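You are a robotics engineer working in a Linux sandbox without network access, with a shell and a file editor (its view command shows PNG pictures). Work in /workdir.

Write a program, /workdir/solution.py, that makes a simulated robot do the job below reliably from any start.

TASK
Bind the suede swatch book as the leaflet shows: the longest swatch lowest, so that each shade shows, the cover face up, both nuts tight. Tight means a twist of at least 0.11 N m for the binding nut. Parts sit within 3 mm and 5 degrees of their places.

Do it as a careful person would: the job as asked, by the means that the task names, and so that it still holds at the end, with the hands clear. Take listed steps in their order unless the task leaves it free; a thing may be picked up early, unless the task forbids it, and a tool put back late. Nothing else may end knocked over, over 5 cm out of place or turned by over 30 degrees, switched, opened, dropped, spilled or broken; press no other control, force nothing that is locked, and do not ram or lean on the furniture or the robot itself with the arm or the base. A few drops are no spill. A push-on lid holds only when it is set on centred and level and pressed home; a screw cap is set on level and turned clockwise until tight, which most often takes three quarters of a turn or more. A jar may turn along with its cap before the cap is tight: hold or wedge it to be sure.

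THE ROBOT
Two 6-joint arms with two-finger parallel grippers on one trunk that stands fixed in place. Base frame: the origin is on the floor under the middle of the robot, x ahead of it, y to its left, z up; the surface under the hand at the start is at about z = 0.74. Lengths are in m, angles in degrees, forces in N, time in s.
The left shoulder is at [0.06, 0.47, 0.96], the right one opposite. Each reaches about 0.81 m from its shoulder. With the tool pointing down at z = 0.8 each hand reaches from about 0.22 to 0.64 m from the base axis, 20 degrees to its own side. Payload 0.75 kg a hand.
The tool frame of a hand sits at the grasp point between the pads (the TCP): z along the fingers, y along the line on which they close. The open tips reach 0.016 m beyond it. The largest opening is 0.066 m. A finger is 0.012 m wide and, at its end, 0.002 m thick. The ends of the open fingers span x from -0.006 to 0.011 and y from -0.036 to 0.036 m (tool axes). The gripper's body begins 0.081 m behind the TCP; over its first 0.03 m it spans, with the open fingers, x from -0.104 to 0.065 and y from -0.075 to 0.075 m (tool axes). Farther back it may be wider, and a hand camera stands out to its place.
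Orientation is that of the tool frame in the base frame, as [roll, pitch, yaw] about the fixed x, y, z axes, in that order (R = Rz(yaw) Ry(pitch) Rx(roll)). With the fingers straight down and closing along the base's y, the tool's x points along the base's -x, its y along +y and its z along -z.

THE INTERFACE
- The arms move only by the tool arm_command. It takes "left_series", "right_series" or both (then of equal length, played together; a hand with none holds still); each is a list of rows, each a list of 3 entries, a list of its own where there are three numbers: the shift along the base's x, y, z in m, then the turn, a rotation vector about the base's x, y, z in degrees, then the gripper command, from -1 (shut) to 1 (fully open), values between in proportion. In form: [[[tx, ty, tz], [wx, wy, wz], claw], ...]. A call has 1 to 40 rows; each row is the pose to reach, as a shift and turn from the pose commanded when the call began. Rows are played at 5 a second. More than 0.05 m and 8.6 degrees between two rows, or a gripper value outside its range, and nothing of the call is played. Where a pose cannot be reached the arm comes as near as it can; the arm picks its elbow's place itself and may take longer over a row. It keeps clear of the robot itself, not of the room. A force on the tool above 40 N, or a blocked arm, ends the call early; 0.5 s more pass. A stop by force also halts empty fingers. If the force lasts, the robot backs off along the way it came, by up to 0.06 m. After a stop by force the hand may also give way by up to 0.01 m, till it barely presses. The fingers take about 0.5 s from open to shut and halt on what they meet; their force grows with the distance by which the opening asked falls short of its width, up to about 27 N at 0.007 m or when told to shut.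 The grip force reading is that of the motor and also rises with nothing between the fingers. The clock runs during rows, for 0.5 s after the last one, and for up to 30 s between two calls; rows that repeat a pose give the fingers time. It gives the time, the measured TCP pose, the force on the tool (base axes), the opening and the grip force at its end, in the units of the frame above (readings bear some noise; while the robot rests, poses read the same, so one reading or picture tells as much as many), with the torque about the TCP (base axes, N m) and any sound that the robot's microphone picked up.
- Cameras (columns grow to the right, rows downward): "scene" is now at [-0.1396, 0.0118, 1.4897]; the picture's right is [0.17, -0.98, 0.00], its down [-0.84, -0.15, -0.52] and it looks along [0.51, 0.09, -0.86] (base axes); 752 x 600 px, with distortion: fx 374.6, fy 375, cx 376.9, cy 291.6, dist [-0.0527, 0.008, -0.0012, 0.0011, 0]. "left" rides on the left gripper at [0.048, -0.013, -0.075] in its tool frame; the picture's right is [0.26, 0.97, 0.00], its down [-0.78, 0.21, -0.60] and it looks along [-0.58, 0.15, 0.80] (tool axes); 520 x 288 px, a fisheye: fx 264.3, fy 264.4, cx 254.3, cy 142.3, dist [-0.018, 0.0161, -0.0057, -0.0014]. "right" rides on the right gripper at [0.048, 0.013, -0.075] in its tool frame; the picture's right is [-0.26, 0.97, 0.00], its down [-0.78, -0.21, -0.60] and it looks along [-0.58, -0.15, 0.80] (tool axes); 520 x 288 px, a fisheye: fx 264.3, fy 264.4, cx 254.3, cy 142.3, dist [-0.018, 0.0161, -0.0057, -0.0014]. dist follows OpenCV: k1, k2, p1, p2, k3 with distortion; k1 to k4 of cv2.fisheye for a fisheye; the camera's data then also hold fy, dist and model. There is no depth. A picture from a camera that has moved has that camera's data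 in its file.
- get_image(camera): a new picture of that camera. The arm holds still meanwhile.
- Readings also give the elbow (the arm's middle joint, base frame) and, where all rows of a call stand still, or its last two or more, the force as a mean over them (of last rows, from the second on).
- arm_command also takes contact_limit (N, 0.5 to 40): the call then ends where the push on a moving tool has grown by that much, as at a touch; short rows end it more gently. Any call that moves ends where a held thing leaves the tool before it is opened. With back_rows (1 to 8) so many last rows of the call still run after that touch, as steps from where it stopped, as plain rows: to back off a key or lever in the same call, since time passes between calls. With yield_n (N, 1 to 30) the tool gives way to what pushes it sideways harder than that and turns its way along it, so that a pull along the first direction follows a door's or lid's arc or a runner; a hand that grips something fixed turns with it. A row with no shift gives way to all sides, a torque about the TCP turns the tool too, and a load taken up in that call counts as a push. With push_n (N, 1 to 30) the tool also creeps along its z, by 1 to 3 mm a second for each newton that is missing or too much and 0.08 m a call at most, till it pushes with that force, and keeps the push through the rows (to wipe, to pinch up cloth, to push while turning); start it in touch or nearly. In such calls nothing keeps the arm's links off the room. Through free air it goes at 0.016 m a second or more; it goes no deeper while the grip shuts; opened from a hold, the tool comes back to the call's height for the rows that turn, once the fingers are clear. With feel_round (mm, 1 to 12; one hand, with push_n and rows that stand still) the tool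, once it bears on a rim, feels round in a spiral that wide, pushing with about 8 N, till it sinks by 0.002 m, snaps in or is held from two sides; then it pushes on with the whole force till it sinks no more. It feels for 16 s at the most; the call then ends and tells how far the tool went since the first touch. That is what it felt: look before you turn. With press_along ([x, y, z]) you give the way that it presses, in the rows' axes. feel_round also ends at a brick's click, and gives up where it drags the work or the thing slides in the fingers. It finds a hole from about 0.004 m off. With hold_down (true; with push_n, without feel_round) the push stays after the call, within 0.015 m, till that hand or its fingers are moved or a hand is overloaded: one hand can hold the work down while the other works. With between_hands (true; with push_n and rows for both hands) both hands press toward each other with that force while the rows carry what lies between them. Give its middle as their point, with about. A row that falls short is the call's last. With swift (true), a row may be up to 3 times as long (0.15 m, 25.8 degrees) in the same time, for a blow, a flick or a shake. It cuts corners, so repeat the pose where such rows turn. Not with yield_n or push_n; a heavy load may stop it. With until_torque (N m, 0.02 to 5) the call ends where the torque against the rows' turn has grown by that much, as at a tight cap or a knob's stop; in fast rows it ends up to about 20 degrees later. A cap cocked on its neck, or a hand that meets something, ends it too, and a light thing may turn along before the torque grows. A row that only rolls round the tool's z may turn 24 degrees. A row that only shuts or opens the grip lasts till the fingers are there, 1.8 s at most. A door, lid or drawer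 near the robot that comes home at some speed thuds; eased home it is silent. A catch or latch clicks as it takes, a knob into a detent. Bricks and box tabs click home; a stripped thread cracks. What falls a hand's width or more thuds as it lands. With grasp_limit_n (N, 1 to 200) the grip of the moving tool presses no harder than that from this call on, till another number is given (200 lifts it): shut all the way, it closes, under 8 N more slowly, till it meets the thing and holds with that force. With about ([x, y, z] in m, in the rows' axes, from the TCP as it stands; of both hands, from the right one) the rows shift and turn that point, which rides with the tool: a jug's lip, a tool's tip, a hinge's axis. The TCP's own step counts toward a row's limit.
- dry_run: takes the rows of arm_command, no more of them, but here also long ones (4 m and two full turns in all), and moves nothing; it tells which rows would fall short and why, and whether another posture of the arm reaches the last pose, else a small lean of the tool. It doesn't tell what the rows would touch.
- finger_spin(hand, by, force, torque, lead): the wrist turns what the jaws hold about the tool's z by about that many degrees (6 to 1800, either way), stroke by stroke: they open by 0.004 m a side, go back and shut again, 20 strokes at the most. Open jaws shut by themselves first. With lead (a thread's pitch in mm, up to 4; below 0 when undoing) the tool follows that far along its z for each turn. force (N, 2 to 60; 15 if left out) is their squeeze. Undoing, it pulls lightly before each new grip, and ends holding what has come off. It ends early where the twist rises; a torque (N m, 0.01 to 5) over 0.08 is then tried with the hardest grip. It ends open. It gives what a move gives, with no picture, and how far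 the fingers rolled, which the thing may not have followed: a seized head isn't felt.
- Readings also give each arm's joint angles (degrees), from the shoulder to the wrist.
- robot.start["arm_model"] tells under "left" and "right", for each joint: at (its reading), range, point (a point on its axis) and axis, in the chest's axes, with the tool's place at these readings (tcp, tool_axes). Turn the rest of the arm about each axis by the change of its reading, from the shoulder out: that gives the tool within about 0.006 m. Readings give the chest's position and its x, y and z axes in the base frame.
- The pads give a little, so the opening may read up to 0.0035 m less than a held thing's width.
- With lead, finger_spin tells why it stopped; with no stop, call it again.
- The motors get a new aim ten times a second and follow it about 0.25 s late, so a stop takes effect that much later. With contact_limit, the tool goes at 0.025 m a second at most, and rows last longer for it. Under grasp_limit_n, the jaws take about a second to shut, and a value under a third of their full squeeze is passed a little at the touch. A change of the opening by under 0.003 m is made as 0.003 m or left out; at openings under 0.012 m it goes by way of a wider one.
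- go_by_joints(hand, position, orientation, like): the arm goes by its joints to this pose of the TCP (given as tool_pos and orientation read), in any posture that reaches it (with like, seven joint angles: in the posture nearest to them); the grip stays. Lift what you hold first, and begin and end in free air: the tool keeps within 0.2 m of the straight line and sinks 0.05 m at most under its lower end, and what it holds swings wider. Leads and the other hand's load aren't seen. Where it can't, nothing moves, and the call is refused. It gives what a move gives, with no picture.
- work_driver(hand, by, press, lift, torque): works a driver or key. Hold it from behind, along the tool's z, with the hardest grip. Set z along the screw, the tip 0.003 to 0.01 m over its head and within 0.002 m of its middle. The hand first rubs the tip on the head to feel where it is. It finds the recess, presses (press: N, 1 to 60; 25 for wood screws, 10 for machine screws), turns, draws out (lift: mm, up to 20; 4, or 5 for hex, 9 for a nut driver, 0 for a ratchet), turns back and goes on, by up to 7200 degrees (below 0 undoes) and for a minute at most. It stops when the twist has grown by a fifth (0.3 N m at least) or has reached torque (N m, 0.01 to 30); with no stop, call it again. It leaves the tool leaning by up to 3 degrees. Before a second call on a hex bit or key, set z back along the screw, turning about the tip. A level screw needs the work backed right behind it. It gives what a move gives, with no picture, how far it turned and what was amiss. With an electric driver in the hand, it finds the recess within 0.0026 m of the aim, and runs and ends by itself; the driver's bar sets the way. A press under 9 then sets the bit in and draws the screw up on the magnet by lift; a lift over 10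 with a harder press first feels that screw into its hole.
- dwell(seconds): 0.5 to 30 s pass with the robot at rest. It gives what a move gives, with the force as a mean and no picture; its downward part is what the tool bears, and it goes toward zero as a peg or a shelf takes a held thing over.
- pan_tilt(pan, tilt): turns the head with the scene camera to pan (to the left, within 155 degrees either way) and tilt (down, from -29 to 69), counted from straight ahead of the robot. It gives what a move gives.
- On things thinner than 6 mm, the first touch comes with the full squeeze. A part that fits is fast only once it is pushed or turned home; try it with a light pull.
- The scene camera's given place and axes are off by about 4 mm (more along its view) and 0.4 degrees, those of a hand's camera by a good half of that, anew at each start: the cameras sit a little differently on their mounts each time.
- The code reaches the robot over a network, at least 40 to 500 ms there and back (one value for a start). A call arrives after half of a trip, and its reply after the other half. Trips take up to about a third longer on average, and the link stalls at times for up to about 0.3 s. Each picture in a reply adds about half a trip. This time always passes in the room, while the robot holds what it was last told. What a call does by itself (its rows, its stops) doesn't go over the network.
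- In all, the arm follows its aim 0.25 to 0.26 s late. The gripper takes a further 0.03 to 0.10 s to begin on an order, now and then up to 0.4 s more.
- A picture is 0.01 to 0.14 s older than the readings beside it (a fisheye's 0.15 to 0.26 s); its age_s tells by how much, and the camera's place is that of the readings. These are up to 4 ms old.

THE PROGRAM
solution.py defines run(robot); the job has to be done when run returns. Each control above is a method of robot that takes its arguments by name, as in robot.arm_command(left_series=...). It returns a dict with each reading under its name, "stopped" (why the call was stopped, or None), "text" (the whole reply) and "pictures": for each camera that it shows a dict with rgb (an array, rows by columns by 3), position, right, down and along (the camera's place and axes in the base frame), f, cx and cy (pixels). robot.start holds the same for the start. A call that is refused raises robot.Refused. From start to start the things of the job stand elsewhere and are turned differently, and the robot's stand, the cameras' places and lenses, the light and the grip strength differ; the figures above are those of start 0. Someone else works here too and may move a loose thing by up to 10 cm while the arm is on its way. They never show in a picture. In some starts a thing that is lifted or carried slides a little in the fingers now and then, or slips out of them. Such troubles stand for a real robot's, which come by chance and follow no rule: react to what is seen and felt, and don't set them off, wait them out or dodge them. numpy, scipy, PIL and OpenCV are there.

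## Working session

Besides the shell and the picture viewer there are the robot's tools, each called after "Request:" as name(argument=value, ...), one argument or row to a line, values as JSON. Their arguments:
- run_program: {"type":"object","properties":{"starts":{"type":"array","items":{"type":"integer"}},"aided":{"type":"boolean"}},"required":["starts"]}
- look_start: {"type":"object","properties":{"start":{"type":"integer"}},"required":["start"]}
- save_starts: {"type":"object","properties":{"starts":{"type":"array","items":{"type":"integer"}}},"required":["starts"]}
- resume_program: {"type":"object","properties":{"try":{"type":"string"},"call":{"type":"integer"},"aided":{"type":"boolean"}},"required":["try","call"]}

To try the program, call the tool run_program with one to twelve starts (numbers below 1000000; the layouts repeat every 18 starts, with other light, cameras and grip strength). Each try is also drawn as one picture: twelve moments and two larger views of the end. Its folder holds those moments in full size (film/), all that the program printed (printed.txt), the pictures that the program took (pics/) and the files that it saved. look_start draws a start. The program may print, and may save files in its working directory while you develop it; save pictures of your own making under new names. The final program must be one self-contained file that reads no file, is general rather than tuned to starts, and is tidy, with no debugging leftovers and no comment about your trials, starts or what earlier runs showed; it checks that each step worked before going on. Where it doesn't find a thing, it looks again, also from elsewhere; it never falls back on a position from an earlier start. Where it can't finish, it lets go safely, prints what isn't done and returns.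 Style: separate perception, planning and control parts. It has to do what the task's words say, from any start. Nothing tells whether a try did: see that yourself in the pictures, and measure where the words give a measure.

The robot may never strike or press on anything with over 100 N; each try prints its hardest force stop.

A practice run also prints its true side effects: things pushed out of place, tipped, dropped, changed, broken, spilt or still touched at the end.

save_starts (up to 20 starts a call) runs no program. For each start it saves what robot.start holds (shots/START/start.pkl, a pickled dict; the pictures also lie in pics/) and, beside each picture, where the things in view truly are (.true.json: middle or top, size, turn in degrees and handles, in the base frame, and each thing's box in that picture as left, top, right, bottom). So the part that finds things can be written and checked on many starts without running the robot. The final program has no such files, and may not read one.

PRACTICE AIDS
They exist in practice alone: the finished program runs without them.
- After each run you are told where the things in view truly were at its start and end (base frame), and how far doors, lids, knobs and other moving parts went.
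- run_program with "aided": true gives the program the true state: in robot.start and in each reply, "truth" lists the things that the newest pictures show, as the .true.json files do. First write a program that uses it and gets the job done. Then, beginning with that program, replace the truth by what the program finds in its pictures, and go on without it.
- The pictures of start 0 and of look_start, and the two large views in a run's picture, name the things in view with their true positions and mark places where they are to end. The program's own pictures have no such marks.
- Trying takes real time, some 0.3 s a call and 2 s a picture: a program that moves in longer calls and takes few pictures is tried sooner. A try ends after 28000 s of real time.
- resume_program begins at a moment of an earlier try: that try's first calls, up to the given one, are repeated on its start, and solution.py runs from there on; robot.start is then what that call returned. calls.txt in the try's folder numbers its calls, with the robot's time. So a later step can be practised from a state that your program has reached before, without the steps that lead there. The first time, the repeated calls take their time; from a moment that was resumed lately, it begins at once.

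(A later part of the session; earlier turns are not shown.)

```bash
cd /workdir && cat src/o_nuts.py src/i_plan_nuts.py
```

```text
# ======================================================================================
# Control: nuts
# ======================================================================================

PITCH = 0.001
NUT_SEAT = top_of(PLATE) + 0.0007        # the height in the book at which a nut begins to clamp
ENOUGH_TWIST, AMPLE_TWIST = 0.17, 0.24   # N m; the 0.11 asked for, with margins for the errors of the reading
RUNNING_GRIP = pose(UPRIGHT, (0, 0, 0.0195))             # a nut in the tool's frame: on the wrist's axis,
WRENCHING_GRIP = pose(UPRIGHT, (0.0045, 0, 0.0178))      # or deep in the middle of the pads


class NutWork:
    def __init__(self, hands):
        self.hands, self.bench = hands, hands.bench

    def hold_book(self, hold):
        """Presses shut fingers on the swatches' tails, so that the book can't turn along with a nut."""
        arm, tool, tip = hold.holder, self.bench.book @ hold.pose, shift(*TIP)
        arm.jaws(0, FIRM_GRIP)
        self.hands.travel(arm, tool)
        arm.line(shift(z=0.02) @ tool, 0.006)
        arm.look()
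        self.hands.lower(arm, tool @ tip, tip, (0.01, 0.004, 0))
        arm.bear_down(10)
        self.hands.working, self.hands.holding = None, arm
        self.bench.holder = arm_blocks(arm, arm.tool)
        self._check_hold(hold, arm.reply)

    def _check_hold(self, hold, reply):
        hold.holder.read(reply)
        miss = apply(self.bench.book @ hold.pose, TIP) - apply(hold.holder.tool, TIP)
        if np.linalg.norm(miss[:2]) > 0.015 or not -0.004 < miss[2] < 0.008:
            raise Setback('the %s hand does not rest on the book' % hold.holder.side)

    def _reach_for(self, arm, nut, grasp, find):
        """Brings the open fingers down beside a nut on the mat; gives its frame."""
        arm.jaws(NUT.width + SPARE)
        self.hands.travel(arm, nut_viewpoint(nut @ grasp))
        frame = needed(find(arm.look(), nut, 0.018), 'the nut is not where it was')
        for _ in range(4):
            arm.line(shift(z=0.018) @ frame @ grasp, 0.006)
            frame = needed(find(arm.look(), frame, 0), 'the nut has moved')
            miss = self.hands.lower(arm, frame, inverse(grasp), (0.009, 0.004, 0))
            along, across = np.abs(miss[:3] @ arm.tool[:3, :2])
            if along < 0.0015 and across < 0.003 and abs(miss[2]) < 0.002:
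                arm.relax()
                return frame
        raise Setback('the fingers do not get down beside the nut')

    def take(self, arm, nut, grasp):
        self.hands.grasp(arm, NUT, self._reach_for(arm, nut, grasp, find_nut), FIRM_GRIP)
        self.bench.forget(nut)

    def tip_over(self, nut, attitude, tipping):
        """Turns a fallen nut toward standing."""
        arm = tipping.arm
        self._reach_for(arm, nut, tipping.grasp, functools.partial(find_resting, attitude=attitude))
        arm.jaws(0, FIRM_GRIP)
        if not arm.grips(NUT):
            raise Setback('the fingers have missed the fallen nut')
        arm.held = NUT, inverse(tipping.end)
        self.bench.forget(nut)
        self.hands.lay_down(arm, tipping.goal)

    def _enter_post(self, hold, post):
        """Lowers the nut in the hand onto a post; says whether that has gone into its bore."""
        arm = hold.turner
        tip = at_roll(arm, self.bench.post_tip(post), arm.held[1], hold.first)
        for attempt in range(5):
            arm.line(shift(z=0.02) @ tip @ inverse(arm.held[1]), 0.006)
            nut = self.hands.check_held(arm) if attempt == 0 else arm.held[1]
            if np.linalg.norm(self.hands.lower(arm, tip, nut, (0.011, 0.006, 0.002))[:2]) < 0.0008 + 0.0001 * attempt:
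                break
        arm.glide(shift(z=-0.003) @ tip, nut, learn=False)
        return (arm.tool @ nut)[2, 3] < tip[2, 3] - 0.0013

    def start_on_post(self, hold, post):
        """Sets the nut in the hand on a post and gives it its first stroke."""
        arm, bench = hold.turner, self.bench
        for _ in range(5):
            over_post = at_roll(arm, bench.post_tip(post), arm.held[1], hold.first) @ inverse(arm.held[1])
            self.hands.travel(arm, side_viewpoint(bench, arm, over_post))
            self.hands.sight_book([arm.look()], 0.016)
            if self._enter_post(hold, post):
                break
        else:
            raise Setback('the nut does not go onto the post')
        bench.capped[post], arm.held = POST_HEIGHT - 0.0025, None
        arm.bear_down(7)
        arm.roll(hold.last - arm.aim[5])
        self.hands.let_go(arm, NUT)

    def return_to_post(self, hold, post):
        """Brings the open hand over a nut that is on its post already."""
        arm = hold.turner
        arm.jaws(NUT.width + SPARE)
        tool = at_roll(arm, self.bench.post_tip(post), RUNNING_GRIP, hold.first) @ inverse(RUNNING_GRIP)
        self.hands.travel(arm, tool)
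        self.hands.sight_book([arm.look()], 0.016)

    def _wind_back(self, hold, post, nut):
        """Lifts the open hand, rolls it back for a new stroke, and sees on the way how far the nut has got."""
        arm, views = hold.turner, []
        arm.line(shift(z=0.008) @ at_roll(arm, nut, RUNNING_GRIP, arm.joints[5]) @ inverse(RUNNING_GRIP), 0.003)
        for roll in (max(hold.last, hold.first - np.pi), hold.first):
            arm.roll(roll - arm.aim[5])
            views.append(arm.look())
        self.hands.sight_book(views, 0.008)
        self._check_hold(hold, arm.reply)
        nut = needed(find_nut_on_post(views, self.bench.post_tip(post)), 'the nut is not seen on its post')
        self.bench.capped[post] = nut[2, 3] - MAT_Z
        return nut

    @staticmethod
    def _grip(arm, nut, point, force):
        goal = nut @ pose(about(2, yaw_of(arm.tool @ point)))
        arm.glide(shift(z=0.003) @ goal, point)
        for _ in range(5):
            arm.glide(goal, point, learn=False)
            if np.abs(gap(goal, arm.tool @ point)[:3]).max() < 0.001:
                break
        arm.relax()
        arm.jaws(0, force)
        if not arm.grips(NUT):
            raise Setback('the fingers have missed the nut')

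    def _wrench(self, hold, nut, idle):
        """One stroke with the hardest grip, in short steps. Gives the greatest twist that two steps running had."""
        arm, twists, peak, strained = hold.turner, [0.0], 0.0, 0
        for _ in range(3):
            arm.roll(np.radians(-3))
            idle.append(arm.twist)
        self._grip(arm, nut, WRENCHING_GRIP, HARDEST_GRIP)
        while arm.aim[5] > hold.last and strained < 18:
            arm.roll(np.radians(-5 if strained or twists[-1] > 0.05 else -10), WRENCHING_GRIP)
            twists.append(arm.twist - np.median(idle))
            peak = max(peak, np.mean(twists[-2:]))
            strained += peak > 0.09
            slipping = peak >= ENOUGH_TWIST and np.mean(twists[-2:]) < peak - 0.05
            if peak >= AMPLE_TWIST or slipping:
                break
        return peak

    def tighten(self, hold, post):
        """Runs the nut on a post down until it's seen on its seat and has taken ample twist, or enough twice."""
        arm, idle, twists = hold.turner, [], [0.0, 0.0]
        advance = PITCH * (hold.first - hold.last) / (2 * np.pi)
        nut = shift(*(self.bench.book @ shift(HOLE_X[post], 0, self.bench.capped[post]))[:3, 3])
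        for _ in range(int(0.011 / advance)):
            nut = self._wind_back(hold, post, nut)
            left = self.bench.capped[post] - NUT_SEAT
            if left < 0.0015 and (twists[-1] >= AMPLE_TWIST or min(twists[-2:]) >= ENOUGH_TWIST):
                return
            if left > advance + 0.0005:
                self._grip(arm, nut, RUNNING_GRIP, FIRM_GRIP)
                arm.bear_down(7 if left > 0.004 else 3)
                arm.roll(hold.last - arm.aim[5])
            else:
                twists.append(self._wrench(hold, nut, idle))
            self.hands.let_go(arm, NUT)
        raise Setback('the nut does not get tight')


# ======================================================================================
# Planning: the nuts, and a place for the book at which all of the job can be done
# ======================================================================================

UPRIGHT = np.diag([1.0, -1, -1])         # the axes of a hand that points straight down


def upright_cost(arm, places):
    """The cost of a hand that points straight down at the given places, whichever way it's rolled."""
    outward = np.arctan2(*(places - arm.kin.shoulder)[..., 1::-1].T).T
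    return np.minimum(*(posture_cost(arm, pose(about(2, outward + yaw) @ UPRIGHT, places)) for yaw in (0, np.pi)))


def at_roll(arm, frame, point, roll):
    """The frame turned about its z so that the hand which brings point there has the given roll."""
    frames = frame @ pose(about(2, np.arange(180) * np.pi / 90))
    return frames[np.argmin(np.abs(arm.calibration.joints(frames @ inverse(point))[:, 5] - roll))]


def swept_points(arm, tip):
    """Rolls of an upright hand over a post's tip, and points of that hand and its forearm for each."""
    tools = tip @ pose(about(2, np.arange(36) * np.pi / 18) @ UPRIGHT, (0, 0, 0.012))
    rolls = arm.calibration.joints(tools)[:, 5]
    order = [index for index in np.argsort(rolls) if abs(rolls[index]) <= STROKE / 2]
    forearm = apply(forearm_frame(arm, tools[order[0]]),
                    lattice_of([-0.035, 0.035], [-0.035, 0.035], np.linspace(0, arm.kin.fore, 8)))
    return rolls[order], np.array([np.vstack([apply(tools[index], BODY), forearm]) for index in order])


def free_stroke(blocks, rolls, points):
    """The first and the last roll of the longest clockwise stroke that keeps clear of the blocks."""
    room = np.minimum(clearance(blocks, points), clearance(blocks, points + [0, 0, 0.03]))
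    edges = np.flatnonzero(np.diff(np.concatenate([[0], room > 0.015, [0]]))).reshape(-1, 2)
    low, high = max(edges, key=lambda run: run[1] - run[0], default=(0, 1))
    return rolls[high - 1], rolls[low]


def holding_poses():
    """Poses, in the book's frame, of shut fingers on a swatch's tail, and how little each is liked."""
    yaw, lean, cant = np.radians(lattice_of(np.arange(0, 360, 22.5), [-35, -20, 0, 20, 30], [-30, 0, 30])).T
    z = top_of(SWATCHES[1]) + 0.005 * np.abs(np.sin(lean))
    return hand_pose(SWATCHES[1].tail - 0.006, 0, z, yaw, lean, cant), (lean / 0.7) ** 2 + (cant / 0.5) ** 2


def best_hold(bench, arms, post):
    """The cheapest way for one arm to hold the book down while the other turns a nut on a post."""
    poses, liking = holding_poses()
    tools, best = bench.book @ poses, SimpleNamespace(cost=np.inf)
    crowding = crowding_cost(bench.blocks(book=False) + bench.book_blocks()[:1], tools, 0)
    for turner, holder in (arms, arms[::-1]):
        costs = (liking + crowding + 0.5 * posture_cost(holder, tools)
                 + 3 * upright_cost(turner, bench.post_tip(post)[None, :3, 3] + [0, 0, 0.015]))
        if costs.min() == np.inf:
            continue
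        rolls, points = swept_points(turner, bench.post_tip(post))
        for index in np.argsort(costs):
            if costs[index] >= best.cost:
                break
            blocks = arm_blocks(holder, tools[index])
            first, last = free_stroke(bench.tall_blocks() + blocks, rolls, points)
            cost = costs[index] + over(last - first, -STROKE, 1.5) + over(last - first, -2.3, 0.15)
            if cost < best.cost:
                best = SimpleNamespace(cost=cost, turner=turner, holder=holder, pose=poses[index], blocks=blocks,
                                       first=first, last=last)
    return best


def nut_grasps(lean):
    """Grasps of a nut from all round, in its frame. An upright hand has the nut close to its own axis."""
    yaw, off = np.arange(24) * np.pi / 12, 0 if lean else 0.003
    return hand_pose(off * np.cos(yaw), off * np.sin(yaw), 0.002 + 0.005 * abs(np.sin(lean)), yaw, lean)


def nut_viewpoint(tool):
    """A hand that leans toward its camera has to back off from a grasp to see what it's going to take."""
    return tool @ shift(z=-0.09) if tool[2, 0] < -0.1 else tool


def best_nut_grasp(bench, arm, nut, lean=0.0, without=None):
    """The cheapest (cost, grasp) of a nut that stands on the mat."""
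    grasps = nut_grasps(lean)
    cost = (0.5 * posture_cost(arm, nut @ grasps) + (lean / 0.5) ** 2 + over(-lean, 0.2, 0.2)
            + crowding_cost(bench.blocks(nut if without is None else without), nut @ grasps, NUT.width + SPARE))
    if bench.holder:
        cost += np.max([crowding_cost(bench.holder, shift(z=height) @ nut @ grasps, NUT.width + SPARE)
                        for height in (0.02, 0.04, 0.06, 0.08)], 0) * 3
    return cost.min(), grasps[np.argmin(cost)]


def free_places(bench, nut):
    """Places on the mat where a nut could stand, and what the lack of room round each costs."""
    places = lattice_of(np.arange(0.28, 0.56, 0.015), np.arange(-0.2, 0.42, 0.015), [MAT_Z])
    room = clearance(bench.blocks(nut), places[:, None] + [0, 0, 0.003])
    free = bench.on_table(places) & (room > 0.03)
    return places[free], over(-room[free], -0.045, 0.01)


def nut_spots(bench, hold, nut):
    """Free frames on the mat from which the turning arm can take a nut while the book is held, with their costs."""
    places, tightness = free_places(bench, nut)
    able = np.isfinite(upright_cost(hold.turner, places + [0, 0, 0.02]))
    held = bench.with_holder(hold.blocks)
    spots = [(cost + best_nut_grasp(held, hold.turner, shift(*place), without=nut)[0], shift(*place))
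             for place, cost in zip(places[able], tightness[able])]
    return sorted(spots, key=lambda spot: spot[0])


def best_nut_staging(bench, arms, hold, nut):
    """The cheapest (cost, arm, grasp, goal) that brings a nut within reach of the turning arm."""
    best, spots = (np.inf, None, None, None), nut_spots(bench, hold, nut)
    for arm in arms:
        for lean in np.radians([0, 15, 30, -20, -40]):
            taking, grasp = best_nut_grasp(bench, arm, nut, lean)
            for again, spot in spots:
                cost = taking + again + np.linalg.norm((spot - nut)[:2, 3]) / 0.15
                if cost < best[0] and np.isfinite(posture_cost(arm, spot @ nut_grasps(lean))).any():
                    placing, last = best_nut_grasp(bench, arm, spot, lean, without=nut)
                    if cost + placing < best[0]:
                        best = cost + placing, arm, grasp, spot @ last @ inverse(grasp)
    return best


def tipping_grasps(height, yaws, lean):
    """Grasps across the middle of a nut, which is at the given height over a level frame."""
    return hand_pose(0, 0, height, yaws, lean) @ shift(z=0.004)


def best_tipping(bench, arms, nut, attitude):
    """The cheapest way to take a fallen nut and set it down with the hand leaning the other way, or None.

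    Let go like that, a nut that was on its side settles on its base, and one that was on its head on its side.
    """
    lying, around = attitude is ON_ITS_SIDE, np.arange(12) * np.pi / 6
    blocks, opening = bench.blocks(nut), NUT.width + SPARE
    places, tightness = free_places(bench, nut)
    spots, liking = pose(position=places), tightness + np.linalg.norm(places - nut[:3, 3], axis=1) / 0.1
    pairs = np.radians([(-35, 55), (-35, 40), (-20, 55)] + lying * [(-25, 35), (-10, 50)])
    best, least = None, HOPELESS
    for arm, (first, last) in itertools.product(arms, np.vstack([pairs, pairs[:, ::-1]])):
        short = np.pi / 2 - abs(last - first)
        tilt = short if lying else np.pi / 2 + short
        yaws = [0 if last > first else np.pi] if lying else around
        grasps = tipping_grasps(NUT_RADIUS if lying else NUT_HEIGHT / 2 + 0.002, yaws, first)
        taking = 0.5 * posture_cost(arm, nut @ grasps) + crowding_cost(blocks, nut @ grasps, opening) + 4 * short
        if taking.min() >= least:
            continue
        ends = tipping_grasps(NUT_RADIUS * np.sin(tilt) + NUT_HEIGHT / 2 * abs(np.cos(tilt)), around, last)
        tools = spots[:, None] @ ends
        placing = liking[:, None] + 0.5 * posture_cost(arm, tools)
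        spot, end = np.unravel_index(np.argsort(placing, None)[:150], placing.shape)
        costs = taking.min() + placing[spot, end] + crowding_cost(blocks, tools[spot, end], opening)
        if costs.min() < least:
            index, least = np.argmin(costs), costs.min()
            best = SimpleNamespace(arm=arm, grasp=grasps[np.argmin(taking)], end=ends[end[index]],
                                   goal=spots[spot[index]], cost=least)
    return best


def best_set_down(bench, arms, arm):
    """A frame in which an arm can get rid of what it holds, so that it can be taken afresh; or None."""
    part, frame = arm.held
    if part is NUT:
        places, tightness = free_places(bench, None)
        places = pose(position=places[tightness < tightness.min(initial=9) + 1])
        goals = (places[:, None] @ pose(about(2, np.arange(12) * np.pi / 6))).reshape(-1, 4, 4)
    else:
        goals = free_frames(bench, part, book=part is not BOARD)[0]
        goals = np.array(list(goals) + ([] if part is BOARD else free_stands(bench, part))).reshape(-1, 4, 4)
    tools = goals @ inverse(frame)
    costs = posture_cost(arm, tools) + np.linalg.norm((goals - bench.book)[:, :2, 3], axis=1) / 0.15
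    if part not in (NUT, BOARD):
        costs += 3 * (goals[:, 2, 3] < part.rest)
    near = np.argsort(costs)[:400]
    costs = costs[near] + crowding_cost(bench.blocks(book=part is not BOARD), tools[near], part.width + SPARE)
    ranked = [(costs[index], goals[near[index]]) for index in np.argsort(costs)[:12] if np.isfinite(costs[index])]
    if part not in (NUT, BOARD):
        ranked = [(cost + min(best_binding(bench, arms, part, goal)[0], 15), goal) for cost, goal in ranked]
    return min(ranked, key=lambda option: option[0], default=(0, None))[1]


def fastening_costs(arms, books):
    """How awkward it would be to hold the book and turn both nuts, for each of the given frames of the book."""
    poses, liking = holding_poses()
    away = poses[:, 0, 2] < -0.45
    holding = [(liking[away] + 0.5 * posture_cost(arm, books[:, None] @ poses[away])).min(1) for arm in arms]
    total = 0
    for x in HOLE_X:
        tips = (books @ shift(x, 0, POST_HEIGHT + 0.015))[:, :3, 3]
        pairs = [3 * upright_cost(turner, tips) + hold for turner, hold in zip(arms, holding[::-1])]
        total += np.minimum(np.minimum(*pairs), 90)
    return total


def book_costs(bench, arms, books):
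    """How awkward the rest of the job would be with the book in each of the given frames, or nudged out of it."""
    total = np.mean([fastening_costs(arms, books @ flat_pose(0, 0, 0, yaw)) for yaw in np.radians([-15, 0, 15])], 0)
    for part, frame in bench.loose.items():
        grasps, liking = flat_grasps(part, [-0.012, min(part.middle, 0.04)], [0])
        cheapest = np.full(len(books), 14.0)
        for arm in arms:
            ends = [frame, part.reversed(frame)] if part is PLATE else [frame]
            taking = liking + 0.5 * np.min([posture_cost(arm, end @ grasps) for end in ends], 0)
            able = taking < 10
            if able.any():
                placing = posture_cost(arm, seat_of(books, part)[:, None] @ grasps[able])
                cheapest = np.minimum(cheapest, (taking[able] + placing).min(1))
        total += cheapest
    return total


def drift_cost(bench, arms, book):
    """What the holds for both nuts cost at worst, should the book have been nudged out of the given frame by then."""
    closed, costs = copy.copy(bench), []
    closed.top, closed.loose, closed.nuts = PLATE, {}, []
    for yaw in np.radians([-15, 15]):
        closed.book = book @ flat_pose(0, 0, 0, yaw)
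        costs.append(sum(best_hold(closed, arms, post).cost for post in (0, 1)))
    return min(max(costs), 60) / 4


def better_place_for_board(bench, arms):
    """(arm, grasp, goal) for a move of the bare board that is worth its trouble, or None."""
    board = bench.book @ shift(z=BOARD.thick)
    frames, room = free_frames(bench, BOARD, book=False)
    books = frames @ shift(z=-BOARD.thick)
    costs = (book_costs(bench, arms, books) + over(-room, -0.025, 0.01)
             + np.linalg.norm((books - board)[:, :2, 3], axis=1) / 0.1
             + np.abs(wrap(yaw_of(books) - yaw_of(board))) / 2)
    best, least = None, book_costs(bench, arms, bench.book[None])[0] + drift_cost(bench, arms, bench.book) - 8
    for index in np.argsort(costs)[:40]:
        if costs[index] + 2 < least:
            cost, arm, grasp = best_transfer(bench, arms, BOARD, board, frames[index], book=False)
            total = costs[index] + drift_cost(bench, arms, books[index]) if cost < 11 else np.inf
            if total < least:
                best, least = (arm, grasp, frames[index]), total
    return best
```

```bash
cd /workdir && cat src/p_job.py src/f_locate.py src/m_hands.py
```

```text
# ======================================================================================
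# The job
# ======================================================================================

ROUGHLY = 0.016              # how far off a wide picture may place a thing


class Job:
    SETBACKS_A_STEP = 6

    def __init__(self, robot):
        self.hands = Hands(robot)
        self.bench, self.arms = self.hands.bench, self.hands.arms
        self.flats, self.nuts = FlatWork(self.hands), NutWork(self.hands)
        self.ready = False
        self.tight = set()

    # ---- knowing where things are

    def _find_flat(self, survey, part):
        """A loose part in a wide picture. One that has left its place lies on the mat, unless it's over a stand."""
        known = self.bench.loose.get(part)
        frame, merit = survey.flat(part, part.rest + part.thick if known is None else known[2, 3])
        if frame is None or part not in self.bench.stands:
            return frame, merit
        if known is not None and part.apart(frame, known) < ROUGHLY:
            return known, merit
        return survey.flat(part, self.bench.floor_under(part, frame) + part.thick)

    def _take_stock(self, thorough=False):
        """Finds everything that is still to go into the book; gives the book's frame too, if it's seen.

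        The hands join in the search if the head finds nothing plausible or, in a thorough one, nothing sure.
        """
        bench = self.bench
        book, nuts, loose = Sighting(), Sighting(), {part: Sighting() for part in bench.unbound}
        for count, survey in enumerate(self.hands.surveys(), 1):
            bench.leaflet = survey.leaflet
            book.improve(survey.book, bench.top)
            nuts.improve(survey.nuts, len(bench.bare_posts), bench.book if book.place is None else book.place)
            for part, sighting in loose.items():
                sighting.improve(self._find_flat, survey, part)
            least = min(sighting.merit for sighting in (book, nuts, *loose.values()))
            if least > (SURE if thorough or count < len(HEAD_VIEWS) else PLAUSIBLE):
                break
        bench.nuts = nuts.best or []
        for part, sighting in loose.items():
            if sighting.place is not None:
                bench.loose[part] = sighting.place
                bench.stands.setdefault(part, stand_under(part, sighting.place))
        return book.place

    def _examine(self, part):
        """Takes a close look at a loose part, which may lie aslant, or be in the book after all."""
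        bench = self.bench
        views = self.hands.close_views(apply(bench.loose[part], [part.middle, 0, 0]))
        frame = find_astray([Survey(view, bench.leaflet) for view in views], part, bench.loose[part])
        if frame is not None:
            bench.loose[part] = frame
            near = part.apart(frame, bench.book @ shift(z=top_of(part))) < ROUGHLY
            book = find_book(views, part, bench.book, 0.012) if near else None
            if book is not None and part.apart(frame, book @ shift(z=top_of(part))) < 0.003:
                bench.add_to_book(part, book)

    def _look_at_book(self, guess):
        """Sees just where the book is, and which of its posts have nuts on; says whether it was found."""
        bench, closed = self.bench, self.bench.top is PLATE
        views = self.hands.close_views(apply(guess, [0.02, 0, 0]))
        book = find_book(views, bench.top, guess, 0.03, () if closed else (0, 1))
        if book is not None:
            bench.book = book
        if book is not None and closed:
            nuts = {post: find_nut_on_post(views, bench.post_tip(post)) for post in (0, 1) if post not in self.tight}
            bench.capped = {post: NUT_SEAT for post in self.tight}
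            bench.capped.update({post: nut[2, 3] - MAT_Z for post, nut in nuts.items() if nut is not None})
        return book is not None

    def _get_ready(self):
        """Finds everything, and learns the errors of the arms and of the head."""
        bench, hands = self.bench, self.hands
        bench.book = from_head = needed(self._take_stock(), 'the back board is not to be seen')
        for arm in self.arms[::-1]:
            hands.calibrate(arm)
        if not self._look_at_book(from_head):
            raise Setback('the back board is not where it seemed to be')
        error = (bench.book - from_head) @ [BOARD.middle, 0, 0, 1]
        hands.head_error = shift(*error[:2])
        bench.shift_all_but_book(hands.head_error)
        self.ready = True

    def _start_afresh(self, thorough):
        """After a setback: frees the hands and finds out how things stand now."""
        bench = self.bench
        self._empty_hands()
        seen = self._take_stock(thorough)
        if bench.unbound and bench.unbound[0] in bench.loose:
            self._examine(bench.unbound[0])
        if seen is None or BOARD.apart(seen, bench.book) < ROUGHLY or not self._look_at_book(seen):
            self._look_at_book(bench.book)

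    def _empty_hands(self):
        self.hands.loosen()
        for arm in self.arms:
            if arm.held:
                self.hands.lay_down(arm, needed(best_set_down(self.bench, self.arms, arm), 'there is no free place'))

    # ---- the steps

    def _place_board(self):
        move = better_place_for_board(self.bench, self.arms)
        if move:
            arm, grasp, goal = move
            self.flats.take(arm, BOARD, self.bench.book @ shift(z=BOARD.thick), grasp)
            self.hands.lay_down(arm, goal)

    def _bind(self, part):
        bench = self.bench
        if bench.top is part:
            return
        if bench.top is BOARD:
            self._place_board()
        frame = needed(bench.loose.get(part), 'the %s is not to be seen' % part.name)
        cost, arm, grasp, frame = best_binding(bench, self.arms, part, frame)
        move = best_staging(bench, self.arms, part, frame) if cost > 15 else None
        if move:
            self.flats.take(move[0], part, frame, move[1])
            self.hands.lay_down(move[0], move[2])
            cost, arm, grasp, frame = best_binding(bench, self.arms, part, move[2])
        if cost > HOPELESS:
            raise Setback('the %s is out of reach' % part.name)
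        self.flats.take(arm, part, frame, grasp)
        self.flats.put_on_posts(arm)

    def _nut_for(self, hold):
        """A nut that the turning arm can take while the book is held; one that is out of its reach is fetched."""
        bench = self.bench
        if not bench.nuts:
            raise Setback('there is no nut to be seen')
        costs = [best_nut_grasp(bench.with_holder(hold.blocks), hold.turner, nut)[0] for nut in bench.nuts]
        if min(costs) > 6:
            moves = [(*best_nut_staging(bench, self.arms, hold, nut), nut) for nut in bench.nuts]
            cost, arm, grasp, goal, nut = min(moves, key=lambda move: move[0])
            if cost < min(min(costs), HOPELESS):
                self.nuts.take(arm, nut, grasp)
                self.hands.lay_down(arm, goal)
                return bench.nuts[-1]
        if min(costs) > HOPELESS:
            raise Setback('the nuts are out of reach')
        return bench.nuts[np.argmin(costs)]

    def _fasten(self, post):
        bench = self.bench
        if post in self.tight:
            return
        hold = best_hold(bench, self.arms, post)
        if hold.cost == np.inf:
            raise Setback('the book is out of reach')
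        if post in bench.capped:
            self.nuts.hold_book(hold)
            self.nuts.return_to_post(hold, post)
        else:
            nut = self._nut_for(hold)
            self.nuts.hold_book(hold)
            self.nuts.take(hold.turner, nut, best_nut_grasp(bench, hold.turner, nut)[1])
            self.nuts.start_on_post(hold, post)
        self.nuts.tighten(hold, post)
        self.tight.add(post)
        self.hands.park()

    # ---- seeing it through

    def _persist(self, step, *arguments):
        """Tries a step until it works, shunning the postures in which it went wrong; says whether it did."""
        for arm in self.arms:
            arm.shunned = []
        for attempt in range(self.SETBACKS_A_STEP):
            try:
                if attempt and self.ready:
                    self._start_afresh(thorough=attempt > 2)
                step(*arguments)
                return True
            except (Setback, ValueError) as setback:         # the latter from a search or a fit with nothing to go on
                print('Setback: %s.' % setback)
                if self.hands.working:
                    self.hands.working.shunned.append(self.hands.working.joints)
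        return False

    def _stand_down(self):
        self._empty_hands()
        self.hands.park()

    def left_undone(self):
        return (['the %s is not in the book' % part.name for part in self.bench.unbound]
                + ['the nut on post %d is not tight' % (post + 1) for post in (0, 1) if post not in self.tight])

    def do(self):
        steps = [(self._get_ready,), *((self._bind, part) for part in PILE[1:]), (self._fasten, 0), (self._fasten, 1)]
        for step in steps:
            if not self._persist(*step):
                break
        self.ready = False
        self._persist(self._stand_down)


def run(robot):
    job = Job(robot)
    job.do()
    undone = job.left_undone()
    print('Not done: %s.' % '; '.join(undone) if undone else 'The book is bound and both nuts are tight.')


# ======================================================================================
# Perception: exact poses from a hand's camera
# ======================================================================================

LYING = (0.01, 0.01, 0.0005, 0.004, 0.004, 0.1)      # how far a fit may move a thing that lies level
ANY_WAY = (0.004, 0.003, 0.004, 0.06, 0.12, 0.06)    # one that may be tilted
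ASLANT = (0.004, 0.004, 0.004, 0.15, 0.1, 0.06)      # and one that has fallen


def supported(fit, *demands):
    """Whether each demand, a least support and then its groups, is met."""
    return all(fit.support(*groups) >= least for least, *groups in demands)


def shows_flat(fit):
    """Both long edges have to show, and the holes or an end; where the edges are faint, the holes and an end."""
    holes, ends = supported(fit, (0.25, FIRST, SECOND)), supported(fit, (0.45, HEAD_EDGE, TAIL_EDGE))
    enough = (holes or ends) if supported(fit, (0.45, LEFT_EDGE, RIGHT_EDGE)) else (holes and ends)
    return enough and supported(fit, (0.3, LEFT_EDGE), (0.3, RIGHT_EDGE))


def find_flat(view, part, guess, reach):
    """A loose flat part within reach of guess, or None."""
    if reach:
        middle = shift(part.middle)
        steps = steps_within(reach, reach, yaw=0.1, pitch=max(0.0015, reach / 12))
        guess = likeliest([view], part.outline, guess, middle @ steps @ inverse(middle))
    for spread in (LYING, ANY_WAY):
        fit = Fit([view], part.outline, guess, spread, (7, 5, 4, 3, 2, 2))
        if shows_flat(fit) and (not reach or supported(fit, (0.12, FIRST, SECOND))):
            return fit.frame
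    return None


def find_astray(surveys, part, guess):
    """A flat part near guess that may lie at any height and aslant, from surveys of unlike sides; or None."""
    random, middle = np.random.default_rng(0), shift(part.middle)
    frames = levelled(guess @ middle, MAT_Z + 0.022)[None]
    for scale, off in zip(0.7 ** np.arange(9), np.repeat([0.006, 0.004, 0.002], 3)):
        steps = random.normal(size=(4000, 6)) * [0.015, 0.015, 0.014, 0.2, 0.2, 0.15] * scale
        steps = pose(Rotation.from_rotvec(steps[:, 3:]).as_matrix(), steps[:, :3])
        frames = frames[random.integers(len(frames), size=4000)] @ steps
        merits = np.mean([survey.merit(part, end, off=off) for survey in surveys
                          for end in (frames @ inverse(middle), part.reversed(frames @ inverse(middle)))], 0)
        frames = frames[np.argsort(-merits)[:40]]
    views = [survey.view for survey in surveys]
    frame = Fit(views, part.sides, frames[0] @ inverse(middle), ASLANT).frame
    frame = max(frame, part.reversed(frame), key=lambda end: sum(survey.marks(part, end) for survey in surveys))
    fit = Fit(views, part.outline, frame, ASLANT, (4, 3, 2, 2))
    return fit.frame if merits.max() > 0.25 and shows_flat(fit) else None


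def with_load(view):
    """The view with what the fingers hold no longer counted as being in the way."""
    view = copy.copy(view)
    view.hidden = view.fingers
    return view


def find_held(view, part, guess):
    """The flat part between the fingers, which may have slid or nodded there; or None."""
    view = with_load(view)
    fit = Fit([view], part.outline, guess, ANY_WAY)
    if not (shows_flat(fit) and fit.support(FIRST, SECOND) > 0.45):
        guess = likeliest([view], part.outline, guess, steps_within(0.015, 0, 0.003, nod=0.35), 2)
        fit = max(fit, Fit([view], part.outline, guess, ANY_WAY), key=lambda one: np.nan_to_num(one.support()))
    return fit.frame if shows_flat(fit) else None


def shows_book(fit, posts):
    """Both posts have to show, or the long edges with a post or an end; no bare post in sight may be missing."""
    if any(fit.support(FIRST + post) < 0.12 for post in posts):
        return False
    return supported(fit, (0.5, FIRST), (0.5, SECOND)) or (
        supported(fit, (0.35, LEFT_EDGE, RIGHT_EDGE))
        and (supported(fit, (0.27, FIRST, SECOND)) or supported(fit, (0.4, HEAD_EDGE, TAIL_EDGE))))


def find_book(views, top, guess, reach, posts=(0, 1)):
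    """The book's frame when the given part lies uppermost and the given posts are bare, or None."""
    outline, guess = book_outline(top, posts), guess @ shift(z=top_of(top))
    steps = steps_within(reach, reach, yaw=min(0.12, 12 * reach), pitch=max(0.001, reach / 12))
    fit = Fit(views, outline, likeliest(views, outline, guess, steps), LYING, (5, 4, 3, 2, 2))
    midway_up = fit.frame @ shift(z=(POST_HEIGHT - top_of(top)) / 2)
    return levelled(midway_up, MAT_Z) if shows_book(fit, posts) else None


def lies_in_book(view, part, book):
    """Whether a part that has been let go on the posts lies level and right down."""
    seat = book @ shift(z=top_of(part))
    fit = Fit([view], part.sides, seat, (0.001, 0.001, 0.003, 0.01, 0.05, 0.02))
    heights = apply(inverse(seat) @ fit.frame, lattice_of(HOLE_X, [0], [0]))[:, 2]
    return supported(fit, (0.3, LEFT_EDGE, RIGHT_EDGE)) and heights.max() < 0.004


def find_nut(view, guess, reach):
    """A nut that stands at the height of guess, or None."""
    view = with_load(view)
    if reach:
        guess = likeliest([view], nut_outline, guess, steps_within(reach, reach, pitch=max(0.001, reach / 20)))
    fit = Fit([view], nut_outline, guess, (0.004, 0.004, 0.0002, 0.003, 0.003, 1e-4))
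    return fit.frame if supported(fit, (0.3, 0), (0.42, 0, 1), (0.2, 1)) else None


def fit_resting(views, attitude, guess, reach):
    """The fit of a nut that rests on the mat in the given attitude, within reach of guess."""
    outline = resting_outline(attitude)
    guess = likeliest(views, outline, guess, steps_within(reach, reach, pitch=0.0015))
    return Fit(views, outline, guess, (0.004, 0.004, 0.0002, 0.003, 0.003, 0.15 if attitude is ON_ITS_SIDE else 1e-4))


def find_resting(view, guess, reach, attitude):
    """The level frame of a nut that rests in the given attitude, or None."""
    fit = fit_resting([view], attitude, guess, max(reach, 0.003))
    return fit.frame if fit.support() > 0.3 else None


def find_nut_on_post(views, tip):
    """The nut on the post whose tip is given, from views of unlike sides; or None."""
    guess = likeliest(views, nut_outline, tip @ shift(z=-0.005), steps_within(0.001, 0.001, 0.004, pitch=0.0005), 1.5)
    fit = Fit(views, nut_outline, guess, (0.0005, 0.0005, 0.001, 0.003, 0.003, 1e-4), (3, 2, 2))
    return shift(*fit.frame[:3, 3]) if supported(fit, (0.4, 0), (0.4, 0, 1)) else None


# ======================================================================================
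# Control: getting about, looking round, and what is done with any part
# ======================================================================================

EDGE_GRIP, FIRM_GRIP, HARDEST_GRIP = 14, 25, 200         # N
HEAD_VIEWS = (10, 52), (-10, 50), (30, 50)               # pan and tilt


def needed(found, what):
    if found is None:
        raise Setback(what)
    return found


def raised(tool, height=CARRY_Z):
    return shift(z=max(0.0, height - apply(tool, TIP)[2])) @ tool


class Hands:
    """Both arms at the bench. One works at a time, while the other waits out of the way."""

    def __init__(self, robot):
        self.robot, self.bench = robot, Bench()
        lattice = Lattice()
        self.arms = [Arm(robot, side, lattice) for side in ('left', 'right')]
        self.head_error = np.eye(4)
        self.working = self.holding = None
        for arm, partner in (self.arms, self.arms[::-1]):
            arm.partner = partner
        for arm in self.arms:
            arm.jump(arm.kin.solve(self._rest_pose(arm)))

    # ---- getting about

    @staticmethod
    def _rest_pose(arm):
        return hand_pose(*(arm.kin.shoulder + [0.18, 0, 0.075]), np.pi)

    def rise(self, arm):
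        """Straight up to where the hand can travel; what it holds is eased off its support."""
        goal = raised(arm.tool)
        if arm.held and goal[2, 3] > arm.tool[2, 3] + 0.018:
            arm.line(shift(z=0.012) @ arm.tool, 0.003)
        if goal[2, 3] > arm.tool[2, 3] + 0.006:
            arm.line(goal, 0.008)
        if not arm.aim_known:
            arm.jump(arm.joints)

    def _park_working(self):
        if self.working:
            self.travel(self.working, self._rest_pose(self.working))
            self.working = None

    def park(self):
        """Takes both arms out of the way, the one that holds the book last."""
        self._park_working()
        if self.holding:
            self.working, self.holding, self.bench.holder = self.holding, None, []
            self.working.relax()
            self._park_working()

    def travel(self, arm, tool):
        if self.working is not arm:
            self._park_working()
            self.working = arm
        self.rise(arm)
        arm.sweep(needed(best_way(self.bench, arm, raised(tool)), 'there is no way for the %s arm' % arm.side))

    def lower(self, arm, target, point, heights):
        """Lets a frame that rides on the tool down onto the target by stages; gives what it still lacks."""
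        for height in heights:
            arm.glide(shift(z=height) @ target, point)
        return gap(shift(z=heights[-1]) @ target, arm.tool @ point)

    # ---- looking round

    def calibrate(self, arm):
        """Looks at the mat's grid in several postures, and at the fingers, to learn the arm's errors."""
        side = np.sign(arm.kin.shoulder[1])
        middle, views, mounted = 0.075 + 0.095 * side, [], False
        postures = (0.36, 0.865, 180, 0), (0.4, 0.845, -90, 25), (0.4, 0.845, 90, -10), (0.36, 0.845, 180, -15)
        for across in (0.0, 0.06 * side, 0.12 * side):
            for x, z, yaw, lean in postures:
                self.travel(arm, hand_pose(x, middle + across, z, np.radians(yaw * side), np.radians(lean)))
                views.append(arm.look())
                mounted = mounted or (len(views) >= 3 and arm.measure_mount(views[-3:]))
                if mounted and len(arm.calibration.fixes) >= 4:
                    return
        raise Setback('the %s arm could not be calibrated' % arm.side)

    def surveys(self):
        """Wide pictures of the bench, one after another: by the head, then by each hand from above."""
        self.park()
        for pan, tilt in HEAD_VIEWS:
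            self.robot.pan_tilt(pan=pan, tilt=tilt)
            view = View(self.robot.get_image(camera='scene')['pictures']['scene'])
            view.pose = self.head_error @ view.pose
            yield Survey(view, self.bench.leaflet)
        for arm in self.arms:
            for across in (0.25, 0.45):
                y = arm.kin.shoulder[1] - across * np.sign(arm.kin.shoulder[1])
                self.travel(arm, hand_pose(0.36, y, 0.97, np.pi))
                yield Survey(arm.look(), self.bench.leaflet)

    def close_views(self, place):
        """Two pictures of a place by an open hand, from unlike sides."""
        arm, tools = needed(best_viewpoints(self.bench, self.arms, place), 'no hand gets near enough for a look')
        arm.jaws(Arm.OPENING)
        views = []
        for tool in tools:
            self.travel(arm, tool)
            views.append(arm.look())
        return views

    def sight_book(self, views, reach):
        bench = self.bench
        book = find_book(views, bench.top, bench.book, reach, bench.bare_posts)
        bench.book = needed(book, 'the book is not where it was')

    # ---- what a hand holds

    def check_held(self, arm, guess=None):
        """Sees how the thing lies in the fingers by now."""
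        part, frame = arm.held
        view, guess = arm.look(), arm.tool @ frame if guess is None else guess
        if not arm.grips(part):
            raise Setback('the %s is not in the hand' % part.name)
        guess = shift(*-apply(inverse(arm.tool), guess[:3, 3])[1] * arm.tool[:3, 1]) @ guess
        frame = find_nut(view, guess, 0.003) if part is NUT else find_held(view, part, guess)
        arm.held = part, inverse(arm.tool) @ needed(frame, 'the %s is askew in the hand' % part.name)
        return arm.held[1]

    def grasp(self, arm, part, frame, force):
        """Shuts the fingers on a thing that lies between them, and makes sure of it."""
        arm.held = part, inverse(arm.tool) @ frame
        arm.jaws(0, force)
        try:
            self.check_held(arm, frame)
        except Setback:
            self.let_go(arm, part)
            raise

    def let_go(self, arm, part):
        arm.relax()
        arm.jaws(part.width + SPARE)
        arm.held = None

    def loosen(self):
        """Opens the working hand, unless it carries something."""
        arm = self.working
        if arm and not (arm.held and arm.grips(arm.held[0])):
            if arm.held and arm.held[0] in self.bench.unbound:
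                self.bench.note(arm.held[0], levelled(arm.tool @ arm.held[1], arm.held[0].rest))
            arm.held = None
            arm.relax()
            arm.jaws(max(arm.width, NUT.width + SPARE))

    def lay_down(self, arm, goal):
        """Sets the thing in the hand down in the given frame."""
        part, frame = arm.held
        self.travel(arm, goal @ inverse(frame))
        arm.line(shift(z=0.018) @ goal @ inverse(frame), 0.006)
        try:
            frame = self.check_held(arm)
        except Setback:
            if not arm.grips(part):
                raise
        lowest = apply(goal @ inverse(frame), finger_points(arm.width))[:, 2].min()
        self.lower(arm, shift(z=max(0.0, MAT_Z - lowest)) @ goal, frame, (0.008, 0.003, 0))
        self.let_go(arm, part)
        self.bench.note(part, goal)
        self.rise(arm)
```

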